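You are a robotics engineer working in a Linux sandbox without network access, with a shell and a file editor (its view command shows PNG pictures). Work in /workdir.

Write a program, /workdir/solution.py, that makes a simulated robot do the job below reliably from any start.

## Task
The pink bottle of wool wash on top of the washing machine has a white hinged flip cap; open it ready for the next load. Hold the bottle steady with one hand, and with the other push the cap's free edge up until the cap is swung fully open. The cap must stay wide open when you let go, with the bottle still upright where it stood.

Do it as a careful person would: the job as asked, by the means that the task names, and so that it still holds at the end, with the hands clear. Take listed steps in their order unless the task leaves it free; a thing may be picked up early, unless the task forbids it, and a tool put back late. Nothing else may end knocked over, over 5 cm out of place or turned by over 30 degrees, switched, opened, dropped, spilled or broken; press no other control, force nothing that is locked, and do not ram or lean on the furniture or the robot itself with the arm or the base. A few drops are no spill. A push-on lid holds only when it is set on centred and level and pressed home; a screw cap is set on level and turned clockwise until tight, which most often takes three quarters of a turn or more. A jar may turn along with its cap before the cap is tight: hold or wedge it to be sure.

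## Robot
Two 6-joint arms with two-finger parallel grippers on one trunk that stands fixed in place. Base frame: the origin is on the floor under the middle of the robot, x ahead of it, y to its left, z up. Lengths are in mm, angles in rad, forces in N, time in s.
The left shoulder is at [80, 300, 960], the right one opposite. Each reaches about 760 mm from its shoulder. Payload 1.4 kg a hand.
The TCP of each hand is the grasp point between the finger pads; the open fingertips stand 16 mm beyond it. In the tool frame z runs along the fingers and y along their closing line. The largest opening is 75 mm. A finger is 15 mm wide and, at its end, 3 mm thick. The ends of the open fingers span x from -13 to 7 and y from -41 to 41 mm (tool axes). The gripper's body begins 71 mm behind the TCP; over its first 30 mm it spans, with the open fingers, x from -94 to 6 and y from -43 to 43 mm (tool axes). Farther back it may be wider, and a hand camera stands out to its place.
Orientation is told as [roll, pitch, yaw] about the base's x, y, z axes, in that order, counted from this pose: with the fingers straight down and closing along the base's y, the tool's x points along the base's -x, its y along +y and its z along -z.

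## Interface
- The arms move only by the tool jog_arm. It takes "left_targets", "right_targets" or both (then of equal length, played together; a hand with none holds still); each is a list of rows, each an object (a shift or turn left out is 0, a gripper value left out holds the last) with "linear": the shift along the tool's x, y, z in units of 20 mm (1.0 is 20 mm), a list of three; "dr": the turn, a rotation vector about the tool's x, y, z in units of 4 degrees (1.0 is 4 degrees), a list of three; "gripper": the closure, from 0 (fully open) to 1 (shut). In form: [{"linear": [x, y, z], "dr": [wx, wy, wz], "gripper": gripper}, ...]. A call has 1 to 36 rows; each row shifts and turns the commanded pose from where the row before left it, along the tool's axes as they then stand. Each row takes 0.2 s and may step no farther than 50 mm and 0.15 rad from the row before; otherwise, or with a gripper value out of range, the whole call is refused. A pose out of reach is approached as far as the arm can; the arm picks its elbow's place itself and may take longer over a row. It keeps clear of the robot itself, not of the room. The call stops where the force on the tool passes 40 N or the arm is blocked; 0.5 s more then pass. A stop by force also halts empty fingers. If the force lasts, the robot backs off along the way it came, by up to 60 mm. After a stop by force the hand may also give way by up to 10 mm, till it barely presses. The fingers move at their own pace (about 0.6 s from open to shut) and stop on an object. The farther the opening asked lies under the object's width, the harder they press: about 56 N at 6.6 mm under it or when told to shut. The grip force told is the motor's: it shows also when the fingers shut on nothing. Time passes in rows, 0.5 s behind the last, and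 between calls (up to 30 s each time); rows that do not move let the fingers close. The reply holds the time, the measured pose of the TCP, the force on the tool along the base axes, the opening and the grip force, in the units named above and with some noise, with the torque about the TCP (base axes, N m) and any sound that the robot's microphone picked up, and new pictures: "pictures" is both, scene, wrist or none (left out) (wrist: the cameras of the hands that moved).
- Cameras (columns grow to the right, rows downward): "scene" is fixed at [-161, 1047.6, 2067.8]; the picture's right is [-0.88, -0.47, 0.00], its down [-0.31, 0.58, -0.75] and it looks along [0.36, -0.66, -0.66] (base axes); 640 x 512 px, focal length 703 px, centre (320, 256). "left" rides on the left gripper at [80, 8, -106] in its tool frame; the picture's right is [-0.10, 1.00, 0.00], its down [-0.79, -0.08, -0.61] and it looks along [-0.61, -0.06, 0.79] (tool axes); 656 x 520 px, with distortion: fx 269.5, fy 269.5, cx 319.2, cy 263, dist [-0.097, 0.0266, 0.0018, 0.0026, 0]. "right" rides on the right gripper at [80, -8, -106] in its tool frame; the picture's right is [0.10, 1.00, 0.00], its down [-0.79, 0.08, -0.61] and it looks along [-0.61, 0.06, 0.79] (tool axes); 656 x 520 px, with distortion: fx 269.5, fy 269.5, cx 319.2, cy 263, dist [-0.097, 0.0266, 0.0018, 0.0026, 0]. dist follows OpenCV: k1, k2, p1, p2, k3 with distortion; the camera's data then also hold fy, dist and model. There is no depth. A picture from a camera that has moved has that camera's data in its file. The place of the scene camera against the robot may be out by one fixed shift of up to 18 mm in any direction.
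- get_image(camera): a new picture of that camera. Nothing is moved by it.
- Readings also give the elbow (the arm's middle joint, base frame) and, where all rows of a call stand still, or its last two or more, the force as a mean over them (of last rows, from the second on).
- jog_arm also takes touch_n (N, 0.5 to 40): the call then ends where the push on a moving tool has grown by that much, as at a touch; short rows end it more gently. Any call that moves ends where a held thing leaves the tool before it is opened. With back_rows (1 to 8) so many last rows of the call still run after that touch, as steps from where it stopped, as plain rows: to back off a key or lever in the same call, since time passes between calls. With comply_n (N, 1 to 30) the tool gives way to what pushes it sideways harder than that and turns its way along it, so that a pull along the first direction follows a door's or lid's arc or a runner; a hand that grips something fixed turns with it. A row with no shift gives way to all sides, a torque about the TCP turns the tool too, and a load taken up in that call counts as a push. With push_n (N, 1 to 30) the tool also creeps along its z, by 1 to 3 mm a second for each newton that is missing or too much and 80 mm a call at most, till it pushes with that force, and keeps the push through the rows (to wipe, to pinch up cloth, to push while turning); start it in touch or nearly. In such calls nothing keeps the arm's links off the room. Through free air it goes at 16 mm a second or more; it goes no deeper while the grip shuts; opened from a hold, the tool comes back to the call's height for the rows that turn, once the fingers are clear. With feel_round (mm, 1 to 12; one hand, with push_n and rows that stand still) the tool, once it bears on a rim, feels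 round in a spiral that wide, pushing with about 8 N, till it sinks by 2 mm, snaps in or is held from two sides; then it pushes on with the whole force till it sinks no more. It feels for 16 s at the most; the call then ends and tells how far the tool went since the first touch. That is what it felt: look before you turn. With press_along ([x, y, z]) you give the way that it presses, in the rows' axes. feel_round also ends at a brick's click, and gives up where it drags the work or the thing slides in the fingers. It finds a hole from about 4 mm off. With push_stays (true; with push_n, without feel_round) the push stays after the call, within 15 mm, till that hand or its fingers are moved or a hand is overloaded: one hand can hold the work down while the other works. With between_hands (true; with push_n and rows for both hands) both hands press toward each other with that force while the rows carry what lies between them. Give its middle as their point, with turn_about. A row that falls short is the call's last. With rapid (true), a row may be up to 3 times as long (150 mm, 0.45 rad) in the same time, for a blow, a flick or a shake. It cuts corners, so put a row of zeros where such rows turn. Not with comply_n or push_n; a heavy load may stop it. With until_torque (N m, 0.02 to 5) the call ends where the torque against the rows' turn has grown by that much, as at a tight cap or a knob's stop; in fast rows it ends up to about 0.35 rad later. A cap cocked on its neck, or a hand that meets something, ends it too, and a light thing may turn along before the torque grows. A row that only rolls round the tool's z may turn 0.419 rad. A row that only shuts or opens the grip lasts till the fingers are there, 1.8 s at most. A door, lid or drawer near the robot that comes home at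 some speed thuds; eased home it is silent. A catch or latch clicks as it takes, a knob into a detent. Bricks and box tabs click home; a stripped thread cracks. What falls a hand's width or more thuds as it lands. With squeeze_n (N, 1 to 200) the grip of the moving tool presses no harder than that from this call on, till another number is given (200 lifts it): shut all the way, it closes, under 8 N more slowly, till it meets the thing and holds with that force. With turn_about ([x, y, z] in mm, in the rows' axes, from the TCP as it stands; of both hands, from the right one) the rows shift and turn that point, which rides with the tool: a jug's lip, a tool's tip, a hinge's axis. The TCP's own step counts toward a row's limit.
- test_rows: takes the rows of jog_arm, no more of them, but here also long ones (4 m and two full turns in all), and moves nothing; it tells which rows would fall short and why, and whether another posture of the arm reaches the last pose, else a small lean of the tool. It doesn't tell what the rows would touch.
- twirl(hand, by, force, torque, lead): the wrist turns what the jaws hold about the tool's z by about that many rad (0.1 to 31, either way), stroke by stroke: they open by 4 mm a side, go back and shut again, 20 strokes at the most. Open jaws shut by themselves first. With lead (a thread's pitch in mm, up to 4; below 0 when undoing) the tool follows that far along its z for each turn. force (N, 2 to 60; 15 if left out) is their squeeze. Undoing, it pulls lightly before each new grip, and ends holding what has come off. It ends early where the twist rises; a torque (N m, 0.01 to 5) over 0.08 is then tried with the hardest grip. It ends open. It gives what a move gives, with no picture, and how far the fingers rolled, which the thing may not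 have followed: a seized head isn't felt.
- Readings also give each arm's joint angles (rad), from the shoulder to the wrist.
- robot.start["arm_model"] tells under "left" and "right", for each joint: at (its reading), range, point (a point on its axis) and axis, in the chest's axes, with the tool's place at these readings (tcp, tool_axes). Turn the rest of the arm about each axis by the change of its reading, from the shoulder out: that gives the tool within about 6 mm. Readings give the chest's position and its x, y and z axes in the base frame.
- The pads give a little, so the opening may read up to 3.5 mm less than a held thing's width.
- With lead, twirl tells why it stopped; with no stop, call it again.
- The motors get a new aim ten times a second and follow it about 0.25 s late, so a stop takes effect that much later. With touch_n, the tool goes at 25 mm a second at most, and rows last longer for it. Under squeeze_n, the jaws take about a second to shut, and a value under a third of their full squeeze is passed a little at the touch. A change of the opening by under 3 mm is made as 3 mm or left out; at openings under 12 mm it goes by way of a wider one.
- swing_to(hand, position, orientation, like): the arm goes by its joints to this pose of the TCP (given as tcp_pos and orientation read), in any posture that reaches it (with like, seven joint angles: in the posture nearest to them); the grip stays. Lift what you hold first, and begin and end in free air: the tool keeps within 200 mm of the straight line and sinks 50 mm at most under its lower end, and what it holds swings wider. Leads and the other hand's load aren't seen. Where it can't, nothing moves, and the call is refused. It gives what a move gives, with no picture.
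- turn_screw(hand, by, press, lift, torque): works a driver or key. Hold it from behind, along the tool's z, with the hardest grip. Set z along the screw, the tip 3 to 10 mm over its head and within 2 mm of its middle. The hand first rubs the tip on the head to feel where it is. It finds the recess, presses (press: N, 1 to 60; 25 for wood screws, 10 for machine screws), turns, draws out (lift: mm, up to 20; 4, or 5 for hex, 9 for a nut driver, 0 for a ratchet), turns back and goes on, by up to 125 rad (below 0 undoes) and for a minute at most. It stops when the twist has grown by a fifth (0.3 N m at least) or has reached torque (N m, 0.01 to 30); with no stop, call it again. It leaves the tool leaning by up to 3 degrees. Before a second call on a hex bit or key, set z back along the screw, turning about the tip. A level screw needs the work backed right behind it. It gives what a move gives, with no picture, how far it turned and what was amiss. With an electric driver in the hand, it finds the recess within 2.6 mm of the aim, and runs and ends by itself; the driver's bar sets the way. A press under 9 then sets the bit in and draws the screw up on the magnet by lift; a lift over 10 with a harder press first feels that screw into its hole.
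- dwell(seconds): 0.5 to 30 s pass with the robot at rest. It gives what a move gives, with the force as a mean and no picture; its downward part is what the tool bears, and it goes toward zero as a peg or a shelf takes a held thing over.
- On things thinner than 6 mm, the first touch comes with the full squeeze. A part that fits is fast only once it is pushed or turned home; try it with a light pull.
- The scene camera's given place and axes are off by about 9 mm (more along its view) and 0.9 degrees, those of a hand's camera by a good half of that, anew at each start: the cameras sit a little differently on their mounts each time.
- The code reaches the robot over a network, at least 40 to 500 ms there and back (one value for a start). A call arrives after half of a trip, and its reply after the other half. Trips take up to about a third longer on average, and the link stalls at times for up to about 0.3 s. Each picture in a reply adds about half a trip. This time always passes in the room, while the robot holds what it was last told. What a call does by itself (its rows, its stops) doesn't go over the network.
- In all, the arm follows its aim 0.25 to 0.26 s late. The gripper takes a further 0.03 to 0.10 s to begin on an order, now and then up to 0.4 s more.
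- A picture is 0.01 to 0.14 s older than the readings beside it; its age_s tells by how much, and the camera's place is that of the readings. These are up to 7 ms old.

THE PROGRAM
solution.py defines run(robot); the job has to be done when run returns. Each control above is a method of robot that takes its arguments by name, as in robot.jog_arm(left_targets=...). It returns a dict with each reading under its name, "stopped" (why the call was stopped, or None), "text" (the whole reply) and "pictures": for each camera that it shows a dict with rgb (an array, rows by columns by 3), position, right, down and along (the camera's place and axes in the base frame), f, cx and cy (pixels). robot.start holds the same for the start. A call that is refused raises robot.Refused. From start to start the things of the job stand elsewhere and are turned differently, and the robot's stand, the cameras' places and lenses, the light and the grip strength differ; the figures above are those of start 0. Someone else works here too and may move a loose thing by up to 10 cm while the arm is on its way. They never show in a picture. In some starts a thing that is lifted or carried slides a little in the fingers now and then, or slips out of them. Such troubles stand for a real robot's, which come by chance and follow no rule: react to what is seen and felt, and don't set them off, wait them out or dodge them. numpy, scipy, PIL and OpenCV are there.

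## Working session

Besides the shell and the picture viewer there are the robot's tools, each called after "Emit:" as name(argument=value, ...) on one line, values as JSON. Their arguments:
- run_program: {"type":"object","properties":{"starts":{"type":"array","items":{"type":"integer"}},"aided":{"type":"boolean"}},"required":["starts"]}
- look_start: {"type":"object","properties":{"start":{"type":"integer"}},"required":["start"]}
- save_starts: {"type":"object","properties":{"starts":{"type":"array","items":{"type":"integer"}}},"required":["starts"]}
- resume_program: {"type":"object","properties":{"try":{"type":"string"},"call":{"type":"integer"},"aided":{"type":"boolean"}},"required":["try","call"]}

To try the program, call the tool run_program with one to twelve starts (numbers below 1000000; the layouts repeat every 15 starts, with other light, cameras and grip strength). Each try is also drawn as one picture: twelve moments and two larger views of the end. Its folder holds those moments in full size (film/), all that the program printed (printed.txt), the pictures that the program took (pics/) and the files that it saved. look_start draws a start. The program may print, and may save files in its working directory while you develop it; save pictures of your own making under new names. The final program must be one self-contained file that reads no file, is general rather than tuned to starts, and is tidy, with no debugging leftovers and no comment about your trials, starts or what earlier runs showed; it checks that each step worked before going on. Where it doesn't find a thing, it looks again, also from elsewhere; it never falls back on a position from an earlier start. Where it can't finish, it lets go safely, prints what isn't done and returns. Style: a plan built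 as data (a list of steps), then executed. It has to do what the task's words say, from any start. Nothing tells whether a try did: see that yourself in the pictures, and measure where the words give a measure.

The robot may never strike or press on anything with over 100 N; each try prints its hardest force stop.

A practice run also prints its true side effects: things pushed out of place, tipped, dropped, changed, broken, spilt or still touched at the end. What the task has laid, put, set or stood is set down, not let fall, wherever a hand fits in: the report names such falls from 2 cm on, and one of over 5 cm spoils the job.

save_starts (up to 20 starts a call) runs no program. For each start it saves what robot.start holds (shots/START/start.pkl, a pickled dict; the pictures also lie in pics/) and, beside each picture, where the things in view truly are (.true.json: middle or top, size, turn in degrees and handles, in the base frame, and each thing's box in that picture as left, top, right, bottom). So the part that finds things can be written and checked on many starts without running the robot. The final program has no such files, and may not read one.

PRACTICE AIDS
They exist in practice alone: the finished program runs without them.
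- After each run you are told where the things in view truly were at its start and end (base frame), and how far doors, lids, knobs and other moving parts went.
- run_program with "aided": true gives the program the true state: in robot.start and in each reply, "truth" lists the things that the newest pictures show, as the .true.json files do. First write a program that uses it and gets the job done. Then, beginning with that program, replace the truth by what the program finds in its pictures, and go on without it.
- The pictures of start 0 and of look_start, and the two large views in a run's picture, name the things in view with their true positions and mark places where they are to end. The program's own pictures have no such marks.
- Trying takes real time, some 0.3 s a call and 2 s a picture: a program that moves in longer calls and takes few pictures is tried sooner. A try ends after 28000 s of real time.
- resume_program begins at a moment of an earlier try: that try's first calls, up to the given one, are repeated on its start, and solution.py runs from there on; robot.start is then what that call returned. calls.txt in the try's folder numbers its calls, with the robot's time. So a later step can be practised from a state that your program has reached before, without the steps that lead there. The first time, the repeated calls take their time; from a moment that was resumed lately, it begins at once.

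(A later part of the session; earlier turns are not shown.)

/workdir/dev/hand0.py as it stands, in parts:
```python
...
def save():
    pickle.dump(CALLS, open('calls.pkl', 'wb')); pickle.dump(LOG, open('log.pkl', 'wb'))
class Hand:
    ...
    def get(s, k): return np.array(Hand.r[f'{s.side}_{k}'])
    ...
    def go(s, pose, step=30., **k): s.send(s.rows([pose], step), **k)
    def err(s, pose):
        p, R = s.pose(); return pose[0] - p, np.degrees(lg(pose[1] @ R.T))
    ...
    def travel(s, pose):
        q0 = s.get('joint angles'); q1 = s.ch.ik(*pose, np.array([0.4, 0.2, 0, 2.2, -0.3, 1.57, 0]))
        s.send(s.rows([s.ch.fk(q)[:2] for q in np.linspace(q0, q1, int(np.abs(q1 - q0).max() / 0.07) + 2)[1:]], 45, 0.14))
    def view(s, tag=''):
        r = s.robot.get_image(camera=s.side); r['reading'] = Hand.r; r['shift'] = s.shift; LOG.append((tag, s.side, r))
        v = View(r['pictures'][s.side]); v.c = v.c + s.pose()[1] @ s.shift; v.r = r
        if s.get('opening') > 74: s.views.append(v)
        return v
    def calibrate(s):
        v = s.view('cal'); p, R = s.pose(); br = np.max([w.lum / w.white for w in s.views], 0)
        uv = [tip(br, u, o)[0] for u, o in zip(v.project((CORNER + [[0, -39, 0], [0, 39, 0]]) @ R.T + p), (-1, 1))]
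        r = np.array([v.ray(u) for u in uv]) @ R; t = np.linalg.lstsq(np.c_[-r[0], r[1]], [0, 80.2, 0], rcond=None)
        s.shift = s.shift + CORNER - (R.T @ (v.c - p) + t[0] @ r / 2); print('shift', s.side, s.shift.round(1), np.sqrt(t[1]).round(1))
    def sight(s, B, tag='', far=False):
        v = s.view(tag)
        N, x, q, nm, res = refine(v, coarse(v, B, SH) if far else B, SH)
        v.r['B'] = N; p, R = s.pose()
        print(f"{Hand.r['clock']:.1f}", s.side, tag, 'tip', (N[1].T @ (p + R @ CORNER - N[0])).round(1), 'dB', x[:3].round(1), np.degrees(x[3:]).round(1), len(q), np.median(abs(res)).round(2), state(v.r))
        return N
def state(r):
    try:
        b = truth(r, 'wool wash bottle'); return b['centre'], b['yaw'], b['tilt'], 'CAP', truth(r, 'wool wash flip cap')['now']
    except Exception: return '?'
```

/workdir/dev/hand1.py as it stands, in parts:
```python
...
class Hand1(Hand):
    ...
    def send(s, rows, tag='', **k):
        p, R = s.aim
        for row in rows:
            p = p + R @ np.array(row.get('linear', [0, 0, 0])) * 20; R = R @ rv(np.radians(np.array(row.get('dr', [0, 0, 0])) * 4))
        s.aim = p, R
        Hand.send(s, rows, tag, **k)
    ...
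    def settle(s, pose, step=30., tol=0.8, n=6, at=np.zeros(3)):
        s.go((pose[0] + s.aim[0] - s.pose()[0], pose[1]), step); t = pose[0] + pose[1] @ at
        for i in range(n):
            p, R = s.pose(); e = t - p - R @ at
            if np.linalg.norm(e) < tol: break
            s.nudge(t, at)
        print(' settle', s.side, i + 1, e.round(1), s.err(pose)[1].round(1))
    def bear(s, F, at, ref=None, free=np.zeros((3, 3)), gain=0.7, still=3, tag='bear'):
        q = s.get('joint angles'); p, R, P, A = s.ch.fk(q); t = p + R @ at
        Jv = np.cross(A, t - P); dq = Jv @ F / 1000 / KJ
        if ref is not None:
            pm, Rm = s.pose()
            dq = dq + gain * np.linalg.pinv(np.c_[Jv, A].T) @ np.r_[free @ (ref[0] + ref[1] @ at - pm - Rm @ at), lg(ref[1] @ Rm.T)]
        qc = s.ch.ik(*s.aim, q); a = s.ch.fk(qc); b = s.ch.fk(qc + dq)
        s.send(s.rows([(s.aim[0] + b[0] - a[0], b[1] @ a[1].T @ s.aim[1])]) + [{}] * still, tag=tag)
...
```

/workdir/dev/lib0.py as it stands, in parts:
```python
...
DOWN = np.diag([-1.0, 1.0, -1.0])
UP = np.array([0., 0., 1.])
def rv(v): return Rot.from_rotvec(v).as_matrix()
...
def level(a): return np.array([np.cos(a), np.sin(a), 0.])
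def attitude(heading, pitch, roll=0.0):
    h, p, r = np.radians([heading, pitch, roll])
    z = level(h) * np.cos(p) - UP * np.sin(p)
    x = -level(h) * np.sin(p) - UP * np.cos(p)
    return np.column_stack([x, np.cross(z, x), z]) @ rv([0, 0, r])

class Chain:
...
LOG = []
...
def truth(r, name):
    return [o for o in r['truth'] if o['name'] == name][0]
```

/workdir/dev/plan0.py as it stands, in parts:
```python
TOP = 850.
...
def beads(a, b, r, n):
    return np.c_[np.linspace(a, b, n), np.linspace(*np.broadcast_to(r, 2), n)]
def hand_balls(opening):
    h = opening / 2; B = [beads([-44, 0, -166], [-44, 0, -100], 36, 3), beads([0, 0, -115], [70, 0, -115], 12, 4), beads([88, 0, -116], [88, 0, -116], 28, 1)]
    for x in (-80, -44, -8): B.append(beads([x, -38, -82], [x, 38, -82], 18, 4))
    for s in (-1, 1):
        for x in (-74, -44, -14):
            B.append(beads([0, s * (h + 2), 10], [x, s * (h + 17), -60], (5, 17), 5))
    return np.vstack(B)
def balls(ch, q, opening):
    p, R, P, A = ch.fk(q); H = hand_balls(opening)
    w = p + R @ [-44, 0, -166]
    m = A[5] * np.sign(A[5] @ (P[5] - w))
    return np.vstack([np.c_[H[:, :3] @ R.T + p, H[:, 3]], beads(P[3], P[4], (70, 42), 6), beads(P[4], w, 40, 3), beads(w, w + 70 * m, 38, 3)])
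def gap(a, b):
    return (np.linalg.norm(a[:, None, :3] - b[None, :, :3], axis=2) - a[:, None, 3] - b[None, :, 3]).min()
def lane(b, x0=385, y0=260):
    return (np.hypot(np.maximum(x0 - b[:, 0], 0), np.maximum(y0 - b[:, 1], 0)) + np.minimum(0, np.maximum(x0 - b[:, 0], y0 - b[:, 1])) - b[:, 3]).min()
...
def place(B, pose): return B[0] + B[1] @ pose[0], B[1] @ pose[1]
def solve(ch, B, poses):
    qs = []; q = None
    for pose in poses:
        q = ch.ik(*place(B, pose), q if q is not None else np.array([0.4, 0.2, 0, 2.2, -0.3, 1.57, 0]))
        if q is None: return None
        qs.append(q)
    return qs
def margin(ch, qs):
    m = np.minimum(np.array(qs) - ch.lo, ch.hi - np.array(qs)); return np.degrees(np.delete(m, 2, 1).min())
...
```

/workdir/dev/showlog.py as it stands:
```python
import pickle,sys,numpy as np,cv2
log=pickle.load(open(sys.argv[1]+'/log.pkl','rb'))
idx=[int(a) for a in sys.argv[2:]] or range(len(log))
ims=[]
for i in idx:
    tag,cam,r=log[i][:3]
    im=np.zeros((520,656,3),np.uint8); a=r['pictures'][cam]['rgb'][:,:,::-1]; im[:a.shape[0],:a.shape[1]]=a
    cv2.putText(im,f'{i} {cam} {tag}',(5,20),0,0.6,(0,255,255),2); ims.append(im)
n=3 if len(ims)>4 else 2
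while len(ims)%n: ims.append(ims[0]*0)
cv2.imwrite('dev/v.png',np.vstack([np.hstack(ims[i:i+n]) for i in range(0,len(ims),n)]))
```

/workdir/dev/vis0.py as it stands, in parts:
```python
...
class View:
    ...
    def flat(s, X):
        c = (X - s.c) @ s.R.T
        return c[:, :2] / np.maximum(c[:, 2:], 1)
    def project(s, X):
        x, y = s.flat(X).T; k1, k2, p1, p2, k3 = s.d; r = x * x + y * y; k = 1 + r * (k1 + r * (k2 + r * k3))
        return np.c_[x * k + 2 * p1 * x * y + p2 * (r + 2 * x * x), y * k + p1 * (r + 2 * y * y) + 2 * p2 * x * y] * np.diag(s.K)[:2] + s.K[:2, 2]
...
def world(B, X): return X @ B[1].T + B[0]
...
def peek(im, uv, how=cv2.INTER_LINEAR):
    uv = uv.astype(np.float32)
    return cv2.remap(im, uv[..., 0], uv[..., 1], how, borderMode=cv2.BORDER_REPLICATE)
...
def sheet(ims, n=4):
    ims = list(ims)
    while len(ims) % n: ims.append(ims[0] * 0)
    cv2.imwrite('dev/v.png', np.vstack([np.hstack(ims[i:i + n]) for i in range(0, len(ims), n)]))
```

View /workdir/dev/v.png

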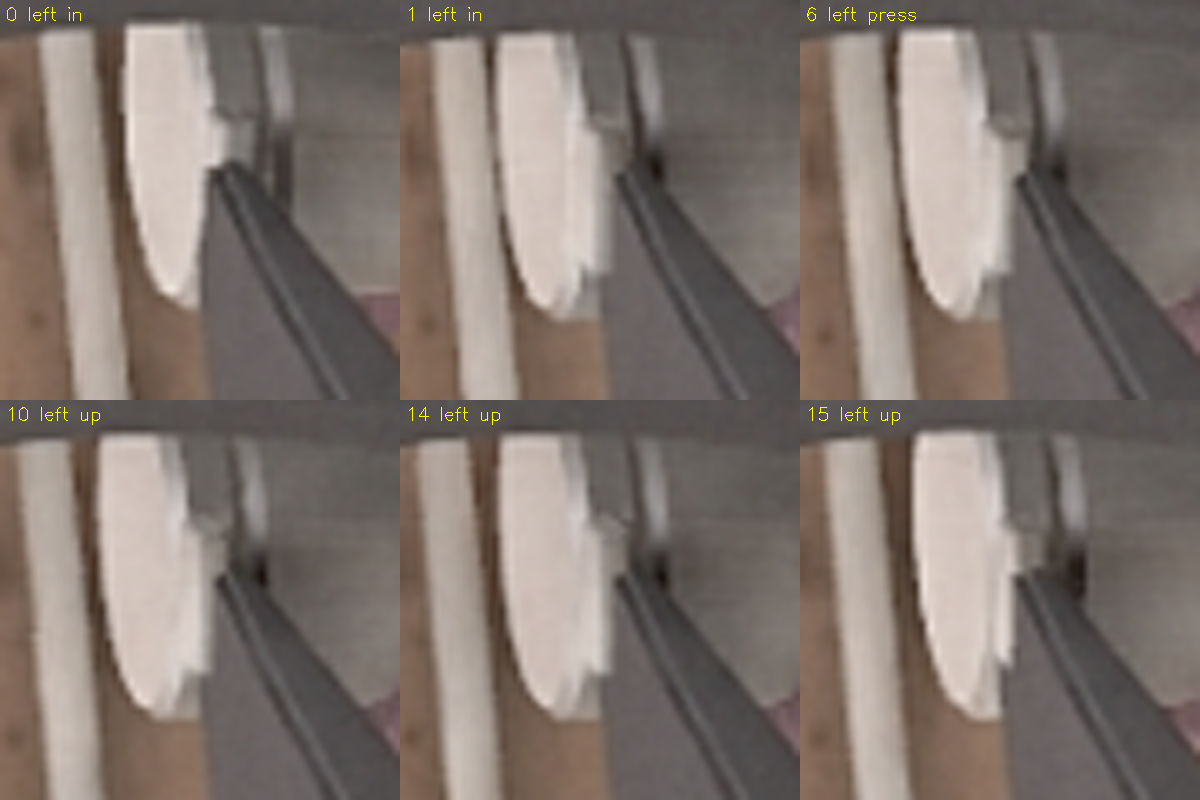

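```bash
cd /workdir && cat > dev/plan1.py <<'EOF'
HINGE = np.array([-16., 0, 155])
def hold_pose(az, back=0., pitch=18., z=104.):
    R = attitude(az + 180, pitch)
    return np.array([0, 0, z]) + level(np.radians(az)) * back + UP * back * 0.2, R
def pinch_pose(az, pitch, roll=0., back=0.):
    R = attitude(az + 180, pitch); p = np.array([0, 0, 159.6]) - R[:, 2] * (9 + back)
    Q = rv([0, -np.radians(roll), 0])
    return HINGE + Q @ (p - HINGE), Q @ R
def choose(chains, xy, tab, top=1):
    B = (np.r_[xy, TOP], rv(UP * np.radians(tab)))
    H = []; O = []
    for side, ch in chains.items():
        for az in range(0, 360, 10):
            if np.cos(np.radians(az + tab)) > 0.5: continue
            qs = solve(ch, B, [hold_pose(az), hold_pose(az, 70)])
            if qs is None: continue
            b = balls(ch, qs[0], 55); ln = min(lane(balls(ch, q, 75)) for q in qs); m = margin(ch, qs)
            off = abs((az % 180) - 90)
            c = min(off, 45) / 45 + max(0, 15 - m) ** 2 / 25 + max(0, 25 - ln) / 20
            H.append((c, side, az, b, round(ln), round(m)))
        for a0 in (90, 270):
            for phi in range(-30, 31, 10):
                for pitch in range(15, 106, 15):
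                    az = a0 + phi
                    poses = [pinch_pose(az, pitch, 0, 40)] + [pinch_pose(az, pitch, r) for r in (0, 25, 45)]
                    qs = solve(ch, B, poses)
                    if qs is None: continue
                    b = np.vstack([balls(ch, q, o) for q, o in zip(qs, (50, 50, 32, 45))]); ln = lane(b); m = margin(ch, qs)
                    c = (phi / 20) ** 2 + max(0, 15 - m) ** 2 / 25 + max(0, 25 - ln) / 20
                    O.append((c, side, (az, pitch), b, round(ln), round(m)))
    out = []
    for h in H:
        for o in O:
            if h[1] == o[1]: continue
            g = gap(h[3], o[3])
            out.append((round(float(h[0] + o[0] + max(0, 20 - g) ** 2 / 100), 2), 'H', h[1], h[2], 'lane', h[4], 'm', h[5], 'O', o[2], 'lane', o[4], 'm', o[5], 'gap', round(g)))
    return sorted(out)[:top]
EOF
cat > dev/t_plan1.py <<'EOF'
for f in ('lib0','plan0','plan1'): exec(open(f'dev/{f}.py').read())
LAY=[((605,-130),154),((450,-133),67),((454,-35),118),((595,47),-67),((536,-68),72),((500,-103),54),((479,18),102),((491,-84),90),((433,116),-10),((585,-73),154),((614,119),-113),((464,81),-80),((516,133),-162),((591,-23),118),((470,22),112)]
st=pickle.load(open('shots/0/start.pkl','rb'))
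chains={s:Chain(st['arm_model'][s],np.array(st['chest position'])) for s in ('left','right')}
def f(a): return choose(chains,*a,2)
if __name__=='__main__':
    from multiprocessing import Pool
    for i,r in enumerate(Pool().map(f,LAY)):
        print(i,LAY[i],*(r[0] if r else []))
EOF
nproc; time OMP_NUM_THREADS=1 python dev/t_plan1.py
```

```text
2
0 ((605, -130), 154) 7.21 H left 310 lane 39 m 24 O (90, 15) lane 372 m 16 gap -5
1 ((450, -133), 67) 9.16 H left 70 lane 163 m 54 O (100, 60) lane 308 m 18 gap -9
2 ((454, -35), 118) 7.57 H left 320 lane 0 m 16 O (110, 15) lane 271 m 26 gap -1
3 ((595, 47), -67) 17.59 H right 330 lane 194 m 26 O (240, 45) lane 26 m 34 gap -18
4 ((536, -68), 72) 15.53 H right 190 lane 308 m 19 O (70, 30) lane 110 m 41 gap -17
5 ((500, -103), 54) 10.84 H left 90 lane 141 m 58 O (120, 60) lane 287 m 13 gap -9
6 ((479, 18), 102) 11.19 H left 80 lane 154 m 35 O (110, 60) lane 174 m 9 gap -9
7 ((491, -84), 90) 9.17 H left 60 lane 146 m 54 O (90, 60) lane 274 m 15 gap -9
8 ((433, 116), -10) 8.19 H right 290 lane 123 m 22 O (110, 45) lane -45 m 20 gap 2
9 ((585, -73), 154) 5.97 H left 300 lane 0 m 26 O (100, 15) lane 320 m 12 gap 1
10 ((614, 119), -113) 18.1 H right 0 lane 112 m 42 O (240, 30) lane -83 m 24 gap -11
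11 ((464, 81), -80) 9.96 H right 290 lane 132 m 49 O (260, 60) lane 10 m 18 gap -9
12 ((516, 133), -162) 9.38 H right 80 lane 107 m 22 O (280, 15) lane -85 m 21 gap 2
13 ((591, -23), 118) 11.46 H left 340 lane -23 m 25 O (110, 45) lane 235 m 25 gap -7
14 ((470, 22), 112) 9.68 H left 70 lane 157 m 35 O (100, 60) lane 170 m 12 gap -9
real	0m28.089s
user	0m52.833s
sys	0m0.730s
```

```bash
cd /workdir && cat > dev/t_hull.py <<'EOF'
for f in ('lib0','plan0','vis0'): exec(open(f'dev/{f}.py').read())
from scipy.spatial import ConvexHull
from itertools import product
def box(x,y,z): return np.array(list(product(x,y,z)),float)
def cyl(a,b,r):
    a,b=np.array(a,float),np.array(b,float); u=np.linalg.svd([b-a])[2][1:]; t=np.linspace(0,2*np.pi,16,endpoint=False); c=r*np.c_[np.cos(t),np.sin(t)]@u
    return np.vstack([a+c,b+c])
def solids(opening):
    h=opening/2; out=[box((-94,6),(-43,43),(-71,-90)),cyl([-44,0,-90],[-44,0,-215],30)]
    for s in (-1,1):
        out.append(np.vstack([box((-7,6),(h,h+3),[16]),box((-94,6),[h],(-56,-71)),box((-88,0),[h+25],(-58,-66))])*[1,s,1])
    Rc=np.array([[0,1,0],[-.79,0,-.61],[-.61,0,.79]])
    out.append(box((-21,21),(-21,21),(-23,0))@Rc+[80,0,-106])
    return out
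def pose(r,side): return np.array(r[side+'_tcp_pos']),Rot.from_euler('xyz',r[side+'_orientation']).as_matrix()@DOWN
ims=[]
for run,i,ia,ib in (('010_start9',15,5,3),('008_start9',4,4,2),('008_start9',20,2,19),('013_start9',5,5,2)):
    G=pickle.load(open(f'runs/{run}/log.pkl','rb')); tag,cam,r=G[i]; other={'left':'right','right':'left'}[cam]
    v=View(r['pictures'][cam]); v.c=v.c+pose(r['reading'],cam)[1]@r['shift']
    BA,BB=G[ia][2]['B'],G[ib][2]['B']; p,R=pose(r['reading'],other)
    im=(255*(v.rgb[...,::-1]/255)**0.6).astype(np.uint8).copy()
    for X in solids(r['reading'][other+'_opening']):
        W=world(BA,(X@R.T+p-BB[0])@BB[1]); k=cv2.convexHull(v.flat(W).astype(np.float32)*1000,returnPoints=False).ravel(); W=W[np.r_[k,k[0]]]
        W=np.vstack([np.linspace(a,b,8) for a,b in zip(W,W[1:])]); cv2.polylines(im,[v.project(W).clip(-3000,3000).astype(np.int32)],False,(0,255,0),1)
    ims.append(im)
sheet(ims,2)
EOF
python dev/t_hull.py
```

```text
(no output)
```

View /workdir/dev/v.png

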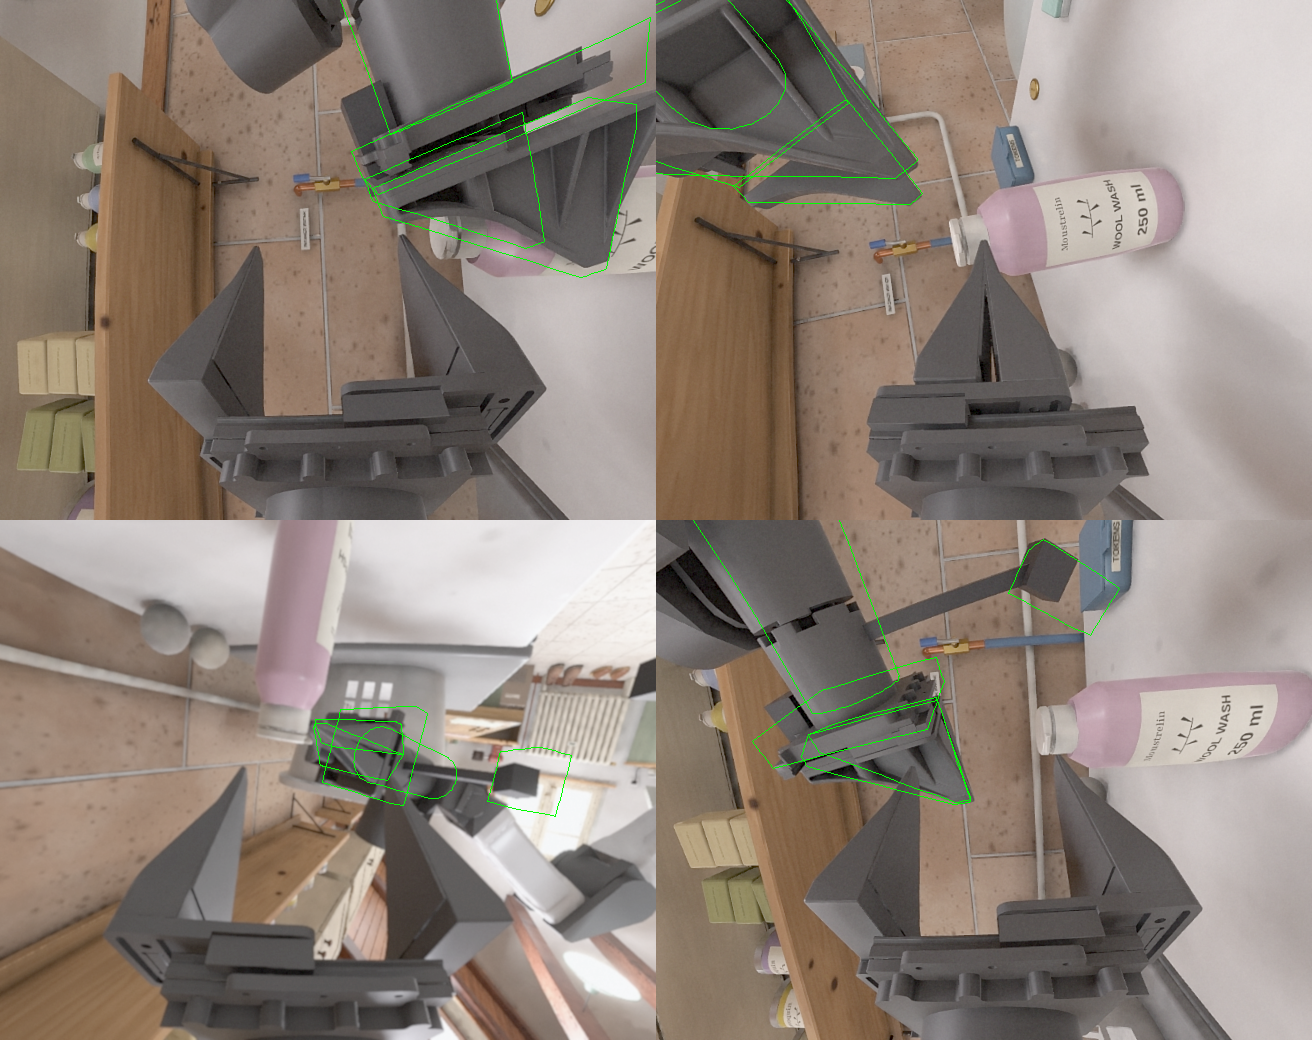

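```bash
cd /workdir && python - <<'EOF'
s=open('dev/plan1.py').read()
s='''def hand_balls(opening):
    h = opening / 2; B = [beads([-44, 0, -185], [-44, 0, -105], 32, 4), beads([0, 0, -115], [88, 0, -116], (8, 18), 5)]
    for x in (-84, -64, -44, -24, -4):
        B.append(beads([x, -36, -80], [x, 36, -80], 13, 5))
        for s in (-1, 1): B.append(beads([x / 10 + 4, s * (h + 1), 13], [x, s * (h + 12), -64], (3, 13), 7))
    return np.vstack(B)
'''+s.replace("pitch=18., z=104.","pitch=7., z=116.").replace("* back + UP","* (back + 5) + UP").replace("range(-30, 31, 10)","range(-40, 41, 10)").replace("(phi / 20)","(phi / 25)")
open('dev/plan1.py','w').write(s)
EOF
time OMP_NUM_THREADS=1 python dev/t_plan1.py
```

```text
0 ((605, -130), 154) 3.95 H left 300 lane 15 m 23 O (90, 15) lane 371 m 16 gap 3
1 ((450, -133), 67) 3.4 H left 40 lane 98 m 46 O (100, 60) lane 308 m 18 gap 5
2 ((454, -35), 118) 3.24 H left 30 lane 151 m 30 O (90, 60) lane 232 m 22 gap 5
3 ((595, 47), -67) 9.26 H right 330 lane 197 m 19 O (240, 45) lane 26 m 34 gap -6
4 ((536, -68), 72) 8.74 H left 70 lane 113 m 42 O (130, 60) lane 267 m 6 gap 5
5 ((500, -103), 54) 4.42 H left 60 lane 76 m 46 O (120, 60) lane 287 m 13 gap 5
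6 ((479, 18), 102) 5.27 H left 50 lane 120 m 27 O (110, 60) lane 179 m 9 gap 5
7 ((491, -84), 90) 3.22 H left 30 lane 86 m 43 O (90, 60) lane 274 m 15 gap 5
8 ((433, 116), -10) 6.66 H right 290 lane 126 m 14 O (120, 60) lane -12 m 14 gap 3
9 ((585, -73), 154) 4.73 H left 320 lane 25 m 43 O (90, 15) lane 314 m 22 gap 1
10 ((614, 119), -113) 10.73 H right 10 lane 121 m 32 O (260, 45) lane -75 m 36 gap -1
11 ((464, 81), -80) 4.04 H right 330 lane 155 m 45 O (270, 60) lane 14 m 12 gap 5
12 ((516, 133), -162) 8.56 H right 80 lane 110 m 14 O (290, 15) lane -72 m 31 gap 3
13 ((591, -23), 118) 7.43 H left 0 lane 0 m 42 O (110, 45) lane 239 m 25 gap -1
14 ((470, 22), 112) 3.88 H left 40 lane 117 m 25 O (100, 60) lane 174 m 12 gap 5
real	0m34.495s
user	1m3.502s
sys	0m3.261s
```

```bash
cd /workdir && cat > dev/t_prof.py <<'EOF'
for f in ('lib0','plan0','vis0'): exec(open(f'dev/{f}.py').read())
def pose(r,side): return np.array(r[side+'_tcp_pos']),Rot.from_euler('xyz',r[side+'_orientation']).as_matrix()@DOWN
ims=[]
for run,i,ia,ib in (('010_start9',15,5,3),('013_start9',5,5,2)):
    G=pickle.load(open(f'runs/{run}/log.pkl','rb')); tag,cam,r=G[i]; other={'left':'right','right':'left'}[cam]
    v=View(r['pictures'][cam]); v.c=v.c+pose(r['reading'],cam)[1]@r['shift']
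    BA,BB=G[ia][2]['B'],G[ib][2]['B']; p,R=pose(r['reading'],other)
    eye=R.T@(world(BB,BA[1].T@(v.c-BA[0]))-p); print(eye)
    y=np.sign(eye[1])*(r['reading'][other+'_opening']/2+3)
    Z,X=np.meshgrid(np.arange(-100,30,.25),np.arange(-110,20,.25))
    W=world(BA,(np.c_[X.ravel(),X.ravel()*0+y,Z.ravel()]@R.T+p-BB[0])@BB[1])
    im=peek((255*(v.rgb[...,::-1]/255)**0.6).astype(np.uint8),v.project(W).reshape(*X.shape,2))
    for k in range(0,130,10):
        for j in range(0,130,10): cv2.circle(im,(k*4,j*4),1,(0,255,0),-1)
        cv2.putText(im,str(k-100),(k*4,10),0,.35,(0,255,255)); cv2.putText(im,str(k-110),(0,k*4),0,.35,(0,255,255))
    ims.append(im)
sheet(ims,2)
EOF
python dev/t_prof.py
```

```text
[-102.65478349  156.68264734  -92.43817098]
[  45.22608665  170.50372243 -125.09753743]
```

View /workdir/dev/v.png

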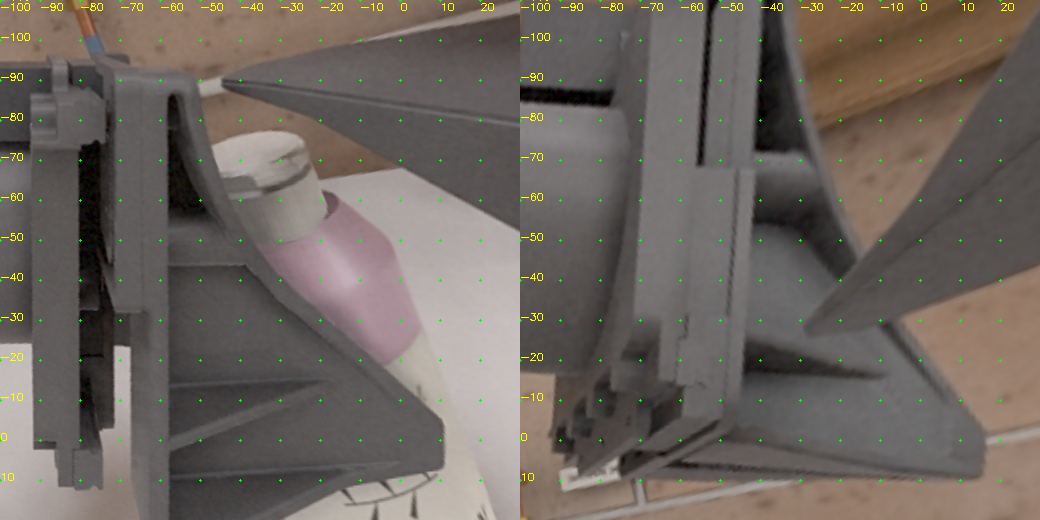

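```bash
cd /workdir && sed -i 's/(back + 5)/(back + 8)/; s/pitch=7., z=116./pitch=12., z=106./' dev/plan1.py && cat > dev/e11.py <<'EOF'
def run(robot):
    try: job(robot)
    finally: save()
def job(robot):
    np.set_printoptions(suppress=True)
    L, R = Hand1(robot, 'left'), Hand1(robot, 'right')
    t = truth(robot.start, 'wool wash bottle'); B = (np.r_[t['centre'][:2], TOP], rv(UP * np.radians(t['yaw'] - 90)))
    H, O, az, oaz, pitch = L, R, 30, 90, 60
    hp = lambda back: hold_pose(az, back)
    for h, g in ((L, 1), (R, -1)):
        h.go((np.array([290, g * 250, 1000.]), DOWN))
        h.travel((np.array([330, g * 170, 1060.]), attitude(-g * 20, 75)))
        h.calibrate()
    O.travel(place(B, pinch_pose(oaz, pitch, 0, 70))); BO = O.sight(B, 'pre', True)
    p, Rr = place(B, hp(70)); H.travel((p + UP * 25, Rr))
    BH = H.sight(B, 'pre', True)
    H.settle(place(BH, hp(50)), tol=1.5); BH = H.sight(BH, 'pre2')
    H.settle(place(BH, hp(0)), 12, tol=1.5)
    H.send([{'gripper': 1.0}, {}, {}], squeeze_n=40)
    print('grip', H.get('opening'), H.get('gripper_force'), H.get('ft_force')); href = H.pose()
    for f in (3, 3): H.bear(-UP * f, np.zeros(3), href, np.diag([1., 1, 0]), 0.5)
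    BO = O.sight(BO, 'held')
    O.send([{'gripper': 0.36}])
    O.settle(place(BO, pinch_pose(oaz, pitch, 0, 25)), 12, tol=1.5); BO = O.sight(BO, 'near')
    O.settle(place(BO, pinch_pose(oaz, pitch, 0, 0)), 8); O.sight(BO, 'at')
    O.send([{'gripper': 1.0}, {}, {}], squeeze_n=40); ref = O.pose(); href = H.pose()
    def show(tag):
        st = state(O.view(tag).r)
        print(len(LOG) - 1, tag, (O.err(ref)[1] @ BO[1]).round(1), (O.get('ft_force') @ BO[1]).round(0), (O.get('wrist_torque') @ BO[1]).round(2), O.get('opening'), 'H', (-H.err(href)[0] @ BO[1]).round(0), *st, [l for l in Hand.r['text'].split('\n') if 'sound' in l or 'click' in l] or '')
    show('pinch')
    c = world(BO, HINGE); Q = rv(-BO[1][:, 1] * np.radians(3))
    for i in range(12):
        O.go((c + Q @ (O.aim[0] - c), Q @ O.aim[1])); show('roll')
    O.send([{'gripper': 0.3}, {}, {}]); show('free')
EOF
cat dev/lib0.py dev/plan0.py dev/plan1.py dev/vis0.py dev/hand0.py dev/hand1.py dev/e11.py > solution.py
```

```text
(no output)
```

Emit:
run_program(starts=[7], aided=true)

```text
start 7: the program ran to its end; ended at 53 s after 63 calls; force stops 0; side effects: wool wash is still touched; picture: runs/016_start7/film.png
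truly, at the start (base frame, mm): wool wash bottle middle [491.0, -84.0, 927.0], turned -180.0 degrees; wool wash flip cap middle [491.0, -84.0, 1007.0], turned to -0.0 degrees (shut 0.0, open 130.0); detergent tablet middle [430.0, -270.0, 858.0], turned 80.0 degrees; detergent tablet middle [510.0, -260.0, 858.0], turned 105.0 degrees; tumble dryer start button middle [324.0, 345.0, 760.0], slid to -0.0 (shut 0.0, open 2.0); washing machine start button middle [344.0, -295.0, 760.0], slid to -0.0 (shut 0.0, open 2.0); washing machine power button middle [344.0, -190.0, 760.0], slid to -0.0 (shut 0.0, open 2.0); tumble dryer power button middle [324.0, 450.0, 760.0], slid to -0.0 (shut 0.0, open 2.0); washing machine soap drawer middle [427.0, 146.0, 770.0], slid to 0.0 (shut 0.0, open 200.0); laundry token middle [620.0, -270.0, 852.0], turned 120.0 degrees; washing machine program dial middle [336.0, -35.0, 776.0], turned to 0.0 degrees (shut 0.0, open 315.0); tumble dryer program dial middle [316.0, 605.0, 776.0], turned to 0.0 degrees (shut 0.0, open 315.0); token tin lid middle [748.0, -250.0, 888.0], turned to -0.0 degrees (shut 0.0, open 100.0); token tin middle [750.0, -250.0, 867.0], turned -95.0 degrees; laundry basket middle [580.0, 600.0, 985.0], turned -90.0 degrees
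truly, at the end (base frame, mm): wool wash bottle middle [501.0, -79.0, 927.0], turned -179.0 degrees; wool wash flip cap middle [501.0, -80.0, 1014.0], turned to 25.4 degrees (shut 0.0, open 130.0); detergent tablet middle [510.0, -260.0, 858.0], turned 105.0 degrees; detergent tablet middle [430.0, -270.0, 858.0], turned 80.0 degrees; laundry token middle [620.0, -270.0, 852.0], turned 120.0 degrees; washing machine power button middle [344.0, -190.0, 760.0], slid to -0.0 (shut 0.0, open 2.0); washing machine soap drawer middle [427.0, 146.0, 770.0], slid to 0.0 (shut 0.0, open 200.0); token tin lid middle [748.0, -250.0, 888.0], turned to -0.0 degrees (shut 0.0, open 100.0); token tin middle [750.0, -250.0, 867.0], turned -95.0 degrees; washing machine start button middle [344.0, -295.0, 760.0], slid to -0.0 (shut 0.0, open 2.0); wool dryer ball middle [820.0, 95.0, 882.0], turned 90.0 degrees; washer water valve middle [863.0, -200.0, 1122.0], turned to 90.0 degrees (shut 0.0, open 90.0); wool dryer ball middle [820.0, 180.0, 882.0], turned 90.0 degrees
truly, parts that move: wool wash flip cap turns from 0 (shut) to 130 (open) degrees: -0 at the start, -0 to 25.4 on the way, 25.4 at the end; tumble dryer start button slides from 0 (shut) to 2 (open) mm: -0 at the start, -0 to -0 on the way, -0 at the end; washing machine start button slides from 0 (shut) to 2 (open) mm: -0 at the start, -0 to -0 on the way, -0 at the end; washing machine power button slides from 0 (shut) to 2 (open) mm: -0 at the start, -0 to -0 on the way, -0 at the end; tumble dryer power button slides from 0 (shut) to 2 (open) mm: -0 at the start, -0 to -0 on the way, -0 at the end; washing machine soap drawer slides from 0 (shut) to 200 (open) mm: 0 at the start, 0 to 0 on the way, 0 at the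 end; washing machine program dial turns from 0 (shut) to 315 (open) degrees: 0 at the start, 0 to 0 on the way, 0 at the end; tumble dryer program dial turns from 0 (shut) to 315 (open) degrees: 0 at the start, 0 to 0 on the way, 0 at the end
5 -0.2] 255 0.15 ([491.0, -84.0, 927.0], -180.0, 0, 'CAP', -0.0)
 settle left 2 [-0.1  0.9 -0.7] [ 0.3 -0.3  0.1]
18.0 left pre2 tip [ 39.9  20.8 105.5] dB [-0.8 -2.9  1.3] [0.8 0.2 0.3] 332 0.38 ([491.0, -84.0, 927.0], -180.0, 0, 'CAP', -0.0)
 settle left 2 [0.7 1.  0.7] [0.3 0.3 0.1]
grip 55.7 35.3 [-5.   3.9  0.9]
25.1 right held tip [ -2.8  43.6 215.4] dB [ 2.1 -0.8 -0. ] [ 0.5 -0.1  1.7] 120 0.28 ([493.0, -85.0, 927.0], -180.0, 0, 'CAP', -0.0)
 settle right 6 [-1.2  0.9 -0.1] [-1.3  4.   1.7]
31.7 right near tip [ -0.3   8.8 169.8] dB [-2.6 -1.1  2.9] [-0.5 -0.2 -1.9] 166 0.31 ([493.0, -86.0, 927.0], -180.0, 0, 'CAP', -0.0)
 settle right 6 [-10.9  -0.5  -2.3] [-6.5 13.4  4.4]
37.8 right at tip [ -3.6 -16.8 153.7] dB [-2.4  5.5  0. ] [-1.  -1.4  2.3] 113 0.24 ([495.0, -83.0, 927.0], -179.0, 1, 'CAP', -0.0)
8 pinch [0. 0. 0.] [-6. -0. 11.] [ 0.26 -0.48  0.15] 30.2 H [0. 0. 0.] [495.0, -84.0, 927.0] -180.0 0 CAP -0.0 
9 roll [ 0.7  0.6 -0.1] [-1. -3. 13.] [ 0.42  0.17 -0.29] 30.2 H [-0.  0.  0.] [495.0, -84.0, 927.0] -180.0 0 CAP 0.3 
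10 roll [ 1.2  1.5 -0.5] [ 0. -2. 13.] [ 0.05  0.55 -0.37] 30.2 H [-0. -0.  0.] [495.0, -84.0, 927.0] -180.0 0 CAP 0.3 
11 roll [ 1.2  3.1 -1.3] [-1. -0. 11.] [-0.07  0.55 -0.25] 30.4 H [-0. -0.  0.] [495.0, -84.0, 927.0] -180.0 0 CAP 0.9 
12 roll [ 1.4  5.9 -1.8] [-3. -3. 13.] [ 0.1   0.44 -0.07] 30.4 H [-0. -0.  0.] [495.0, -84.0, 927.0] -180.0 0 CAP 3.1 
13 roll [ 1.3  8.8 -2. ] [-3. -1. 14.] [ 0.02  0.48 -0.17] 30.4 H [-0. -0.  0.] [495.0, -84.0, 927.0] -180.0 0 CAP 6.0 
14 roll [ 1.5 11.3 -2.2] [-3. -0. 14.] [ 0.05  0.48 -0.2 ] 30.4 H [-0. -0.  0.] [495.0, -84.0, 927.0] -179.0 0 CAP 8.3 
15 roll [ 1.5 13.7 -2.5] [-5.  1. 12.] [ 0.03  0.5  -0.26] 30.4 H [ 0. -1.  0.] [496.0, -84.0, 927.0] -179.0 0 CAP 10.7 
16 roll [ 1.6 16.1 -2.9] [-4. -2. 12.] [ 0.    0.58 -0.17] 30.7 H [ 1. -1.  0.] [497.0, -83.0, 927.0] -179.0 0 CAP 12.9 
17 roll [ 2.5 19.1 -3.4] [-3. -3. 12.] [ 0.06  0.59 -0.28] 30.7 H [ 3. -3.  0.] [499.0, -81.0, 927.0] -178.0 0 CAP 15.7 
18 roll [ 2.6 21.7 -3.9] [-5. -1. 11.] [-0.01  0.49 -0.13] 30.7 H [ 3. -4.  0.] [500.0, -81.0, 927.0] -178.0 0 CAP 18.4 
19 roll [ 3.  24.1 -4. ] [-8. -0. 10.] [-0.09  0.46  0.02] 30.7 H [ 3. -4.  0.] [500.0, -80.0, 927.0] -178.0 0 CAP 21.1 
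20 roll [ 3.3 27.4 -4.9] [-6. -1.  9.] [-0.17  0.4  -0.02] 30.4 H [ 5. -5.  0.] [502.0, -78.0, 927.0] -178.0 1 CAP 25.3 
21 free [ 2.8 28.5 -5.3] [-7.  2.  8.] [-0.24  0.38 -0.14] 52.5 H [ 5. -5.  0.] [501.0, -79.0, 927.0] -179.0 1 CAP 25.4
```

```bash
cd /workdir && python dev/showlog.py runs/016_start7 2 5 6 8 14 21; python -c "
import cv2; a=cv2.imread('dev/v.png'); cv2.imwrite('dev/v.png',cv2.resize(a,None,fx=0.75,fy=0.75,interpolation=cv2.INTER_AREA))"; ls runs/016_start7/film
```

```text
00_0s.png
01_5s.png
02_16s.png
03_16s.png
04_22s.png
05_28s.png
06_33s.png
07_40s.png
08_46s.png
09_46s.png
10_51s.png
11_53s.png
```

View /workdir/dev/v.png

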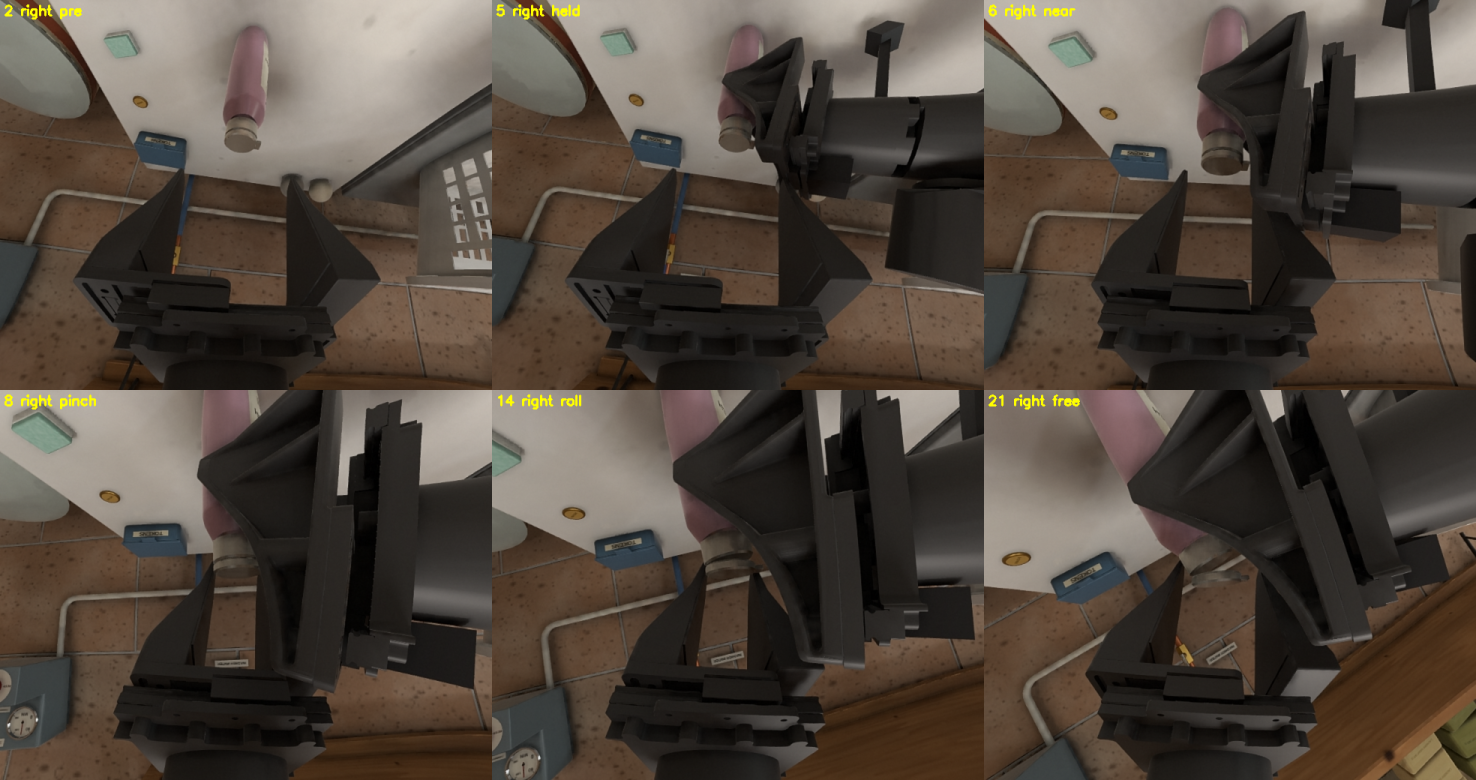

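```bash
cd /workdir && python - <<'EOF'
s=open('dev/plan1.py').read()
s='''def hand_balls(opening):
    h = opening / 2; B = [beads([-44, 0, -185], [-44, 0, -115], 32, 4), beads([0, 0, -115], [88, 0, -116], (8, 18), 5)]
    for x, z in ((-83, -60), (-63, -50), (-43, -28), (-22, -6), (0, 13)):
        B.append(beads([x, -38, -81], [x, 38, -81], 13, 5))
        for s in (-1, 1):
            B.append(beads([x, s * (h + 3 + (13 - z) / 8), z], [x, s * (h + 14), -62], (4 + (13 - z) / 8, 14), 2 + (z + 62) // 10))
    return np.vstack(B)
'''+s[s.index('HINGE ='):]
open('dev/plan1.py','w').write(s)
EOF
cat > dev/t_gap1.py <<'EOF'
for f in ('lib0','plan0','plan1'): exec(open(f'dev/{f}.py').read())
def hb(pose,o):
    H=hand_balls(o); return np.c_[H[:,:3]@pose[1].T+pose[0],H[:,3]]
print([round(gap(hb(hold_pose(30),56),hb(pinch_pose(90,60,0,b),48))) for b in (70,50,35,25,0)])
for hp,hz in ((12,106),(5,118)):
  print('holder',hp,hz)
  for oaz,p in ((90,15),(90,35),(90,55),(90,75),(60,35),(120,35),(60,55),(120,55)):
    print(oaz,p,' '.join('%3d'%min(gap(hb(hold_pose(az,0,hp,hz),54+8*np.cos(np.radians(2*az))),hb(pinch_pose(oaz,p,r,0),o)) for r,o in ((0,46),(15,32),(30,40))) for az in range(150,391,15)))
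print('     ',' '.join('%3d'%(az%360) for az in range(150,391,15)))
EOF
python dev/t_gap1.py
```

```text
[15, 11, 7, 5, 0]
holder 12 106
90 15 -21 -22 -21 -18  -5   1   3   5  10   5   3   3   0  -3  -9 -22 -18
90 35 -22 -25 -20 -17 -17  -7   3   5  10   5   3   4   4   0  -9 -25 -16
90 55 -19 -22 -19 -18 -20 -16 -11   3  11   5   3   4   7   0  -6  -4  -4
90 75 -21 -21 -21 -16 -20 -21 -19 -12  -4  -3   3   3   5   1   0   6   8
60 35 -22 -15 -13 -10  -6   6  11   5   2   1   2   0  -8 -25 -16 -20 -22
120 35 -32 -22 -22 -25 -16 -18  -6   0   2   5  11   6   6   6   5   0  -8
60 55 -14 -16 -13 -14 -16 -12   3   5   2   2   5   0  -7  -4  -4  -6  -4
120 55 -21 -21 -23 -21 -20 -21 -12  -8   2   5  12   7   6   7   8   0  -7
holder 5 118
90 15 -20 -23 -19  -9  -1   1   5   5   6   8   7   6   1  -6 -11 -14 -20
90 35 -21 -23 -22 -19  -9   0   3   4   6   7   8   5   2   0  -4 -15 -17
90 55 -16 -16 -20 -21 -14 -12  -1   2   6   6   7   5   5   7   0  -4   1
90 75 -18 -19 -15 -19 -15 -16 -18  -7   2   3   7   5   8   7   8   8   8
60 35 -19 -15  -8  -5   3   6   7   7   7   4   0  -1  -4 -15 -18 -18 -20
120 35 -25 -22 -20 -21 -24 -10  -1   3   6   6   8   8  10   7   3   0  -4
60 55  -9 -16 -11 -10 -11  -3   4   6   6   3   2   5   0  -4   2   1   3
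120 55 -19 -20 -21 -17 -24 -12  -8   1   4   6   8   7   9   7   6   7   0
      150 165 180 195 210 225 240 255 270 285 300 315 330 345   0  15  30
```

```bash
cd /workdir && python - <<'EOF'
s=open('dev/e11.py').read()
s=s.replace("L, R, 30, 90, 60","L, R, 305, 100, 15").replace("for i in range(12):","for i in range(20):\n        if i == 10: Q = Q @ Q @ Q")
s=s.replace("(O.err(ref)[1] @ BO[1]).round(1), (O.get('ft_force') @ BO[1]).round(0),","(O.err(ref)[1] @ BO[1])[1].round(1), (O.err(O.aim)[1] @ BO[1]).round(1), (O.err(O.aim)[0] @ BO[1]).round(0),").replace("(O.get('wrist_torque') @ BO[1]).round(2)","(O.get('wrist_torque') @ BO[1])[1].round(2)").replace("*st,","*st[2:],")
s=s.replace("O.travel(place(B, pinch_pose(oaz, pitch, 0, 70)))","O.travel(place(B, pinch_pose(oaz, pitch, 0, 90)))")
open('dev/e12.py','w').write(s)
EOF
cat dev/lib0.py dev/plan0.py dev/plan1.py dev/vis0.py dev/hand0.py dev/hand1.py dev/e12.py > solution.py
```

```text
(no output)
```

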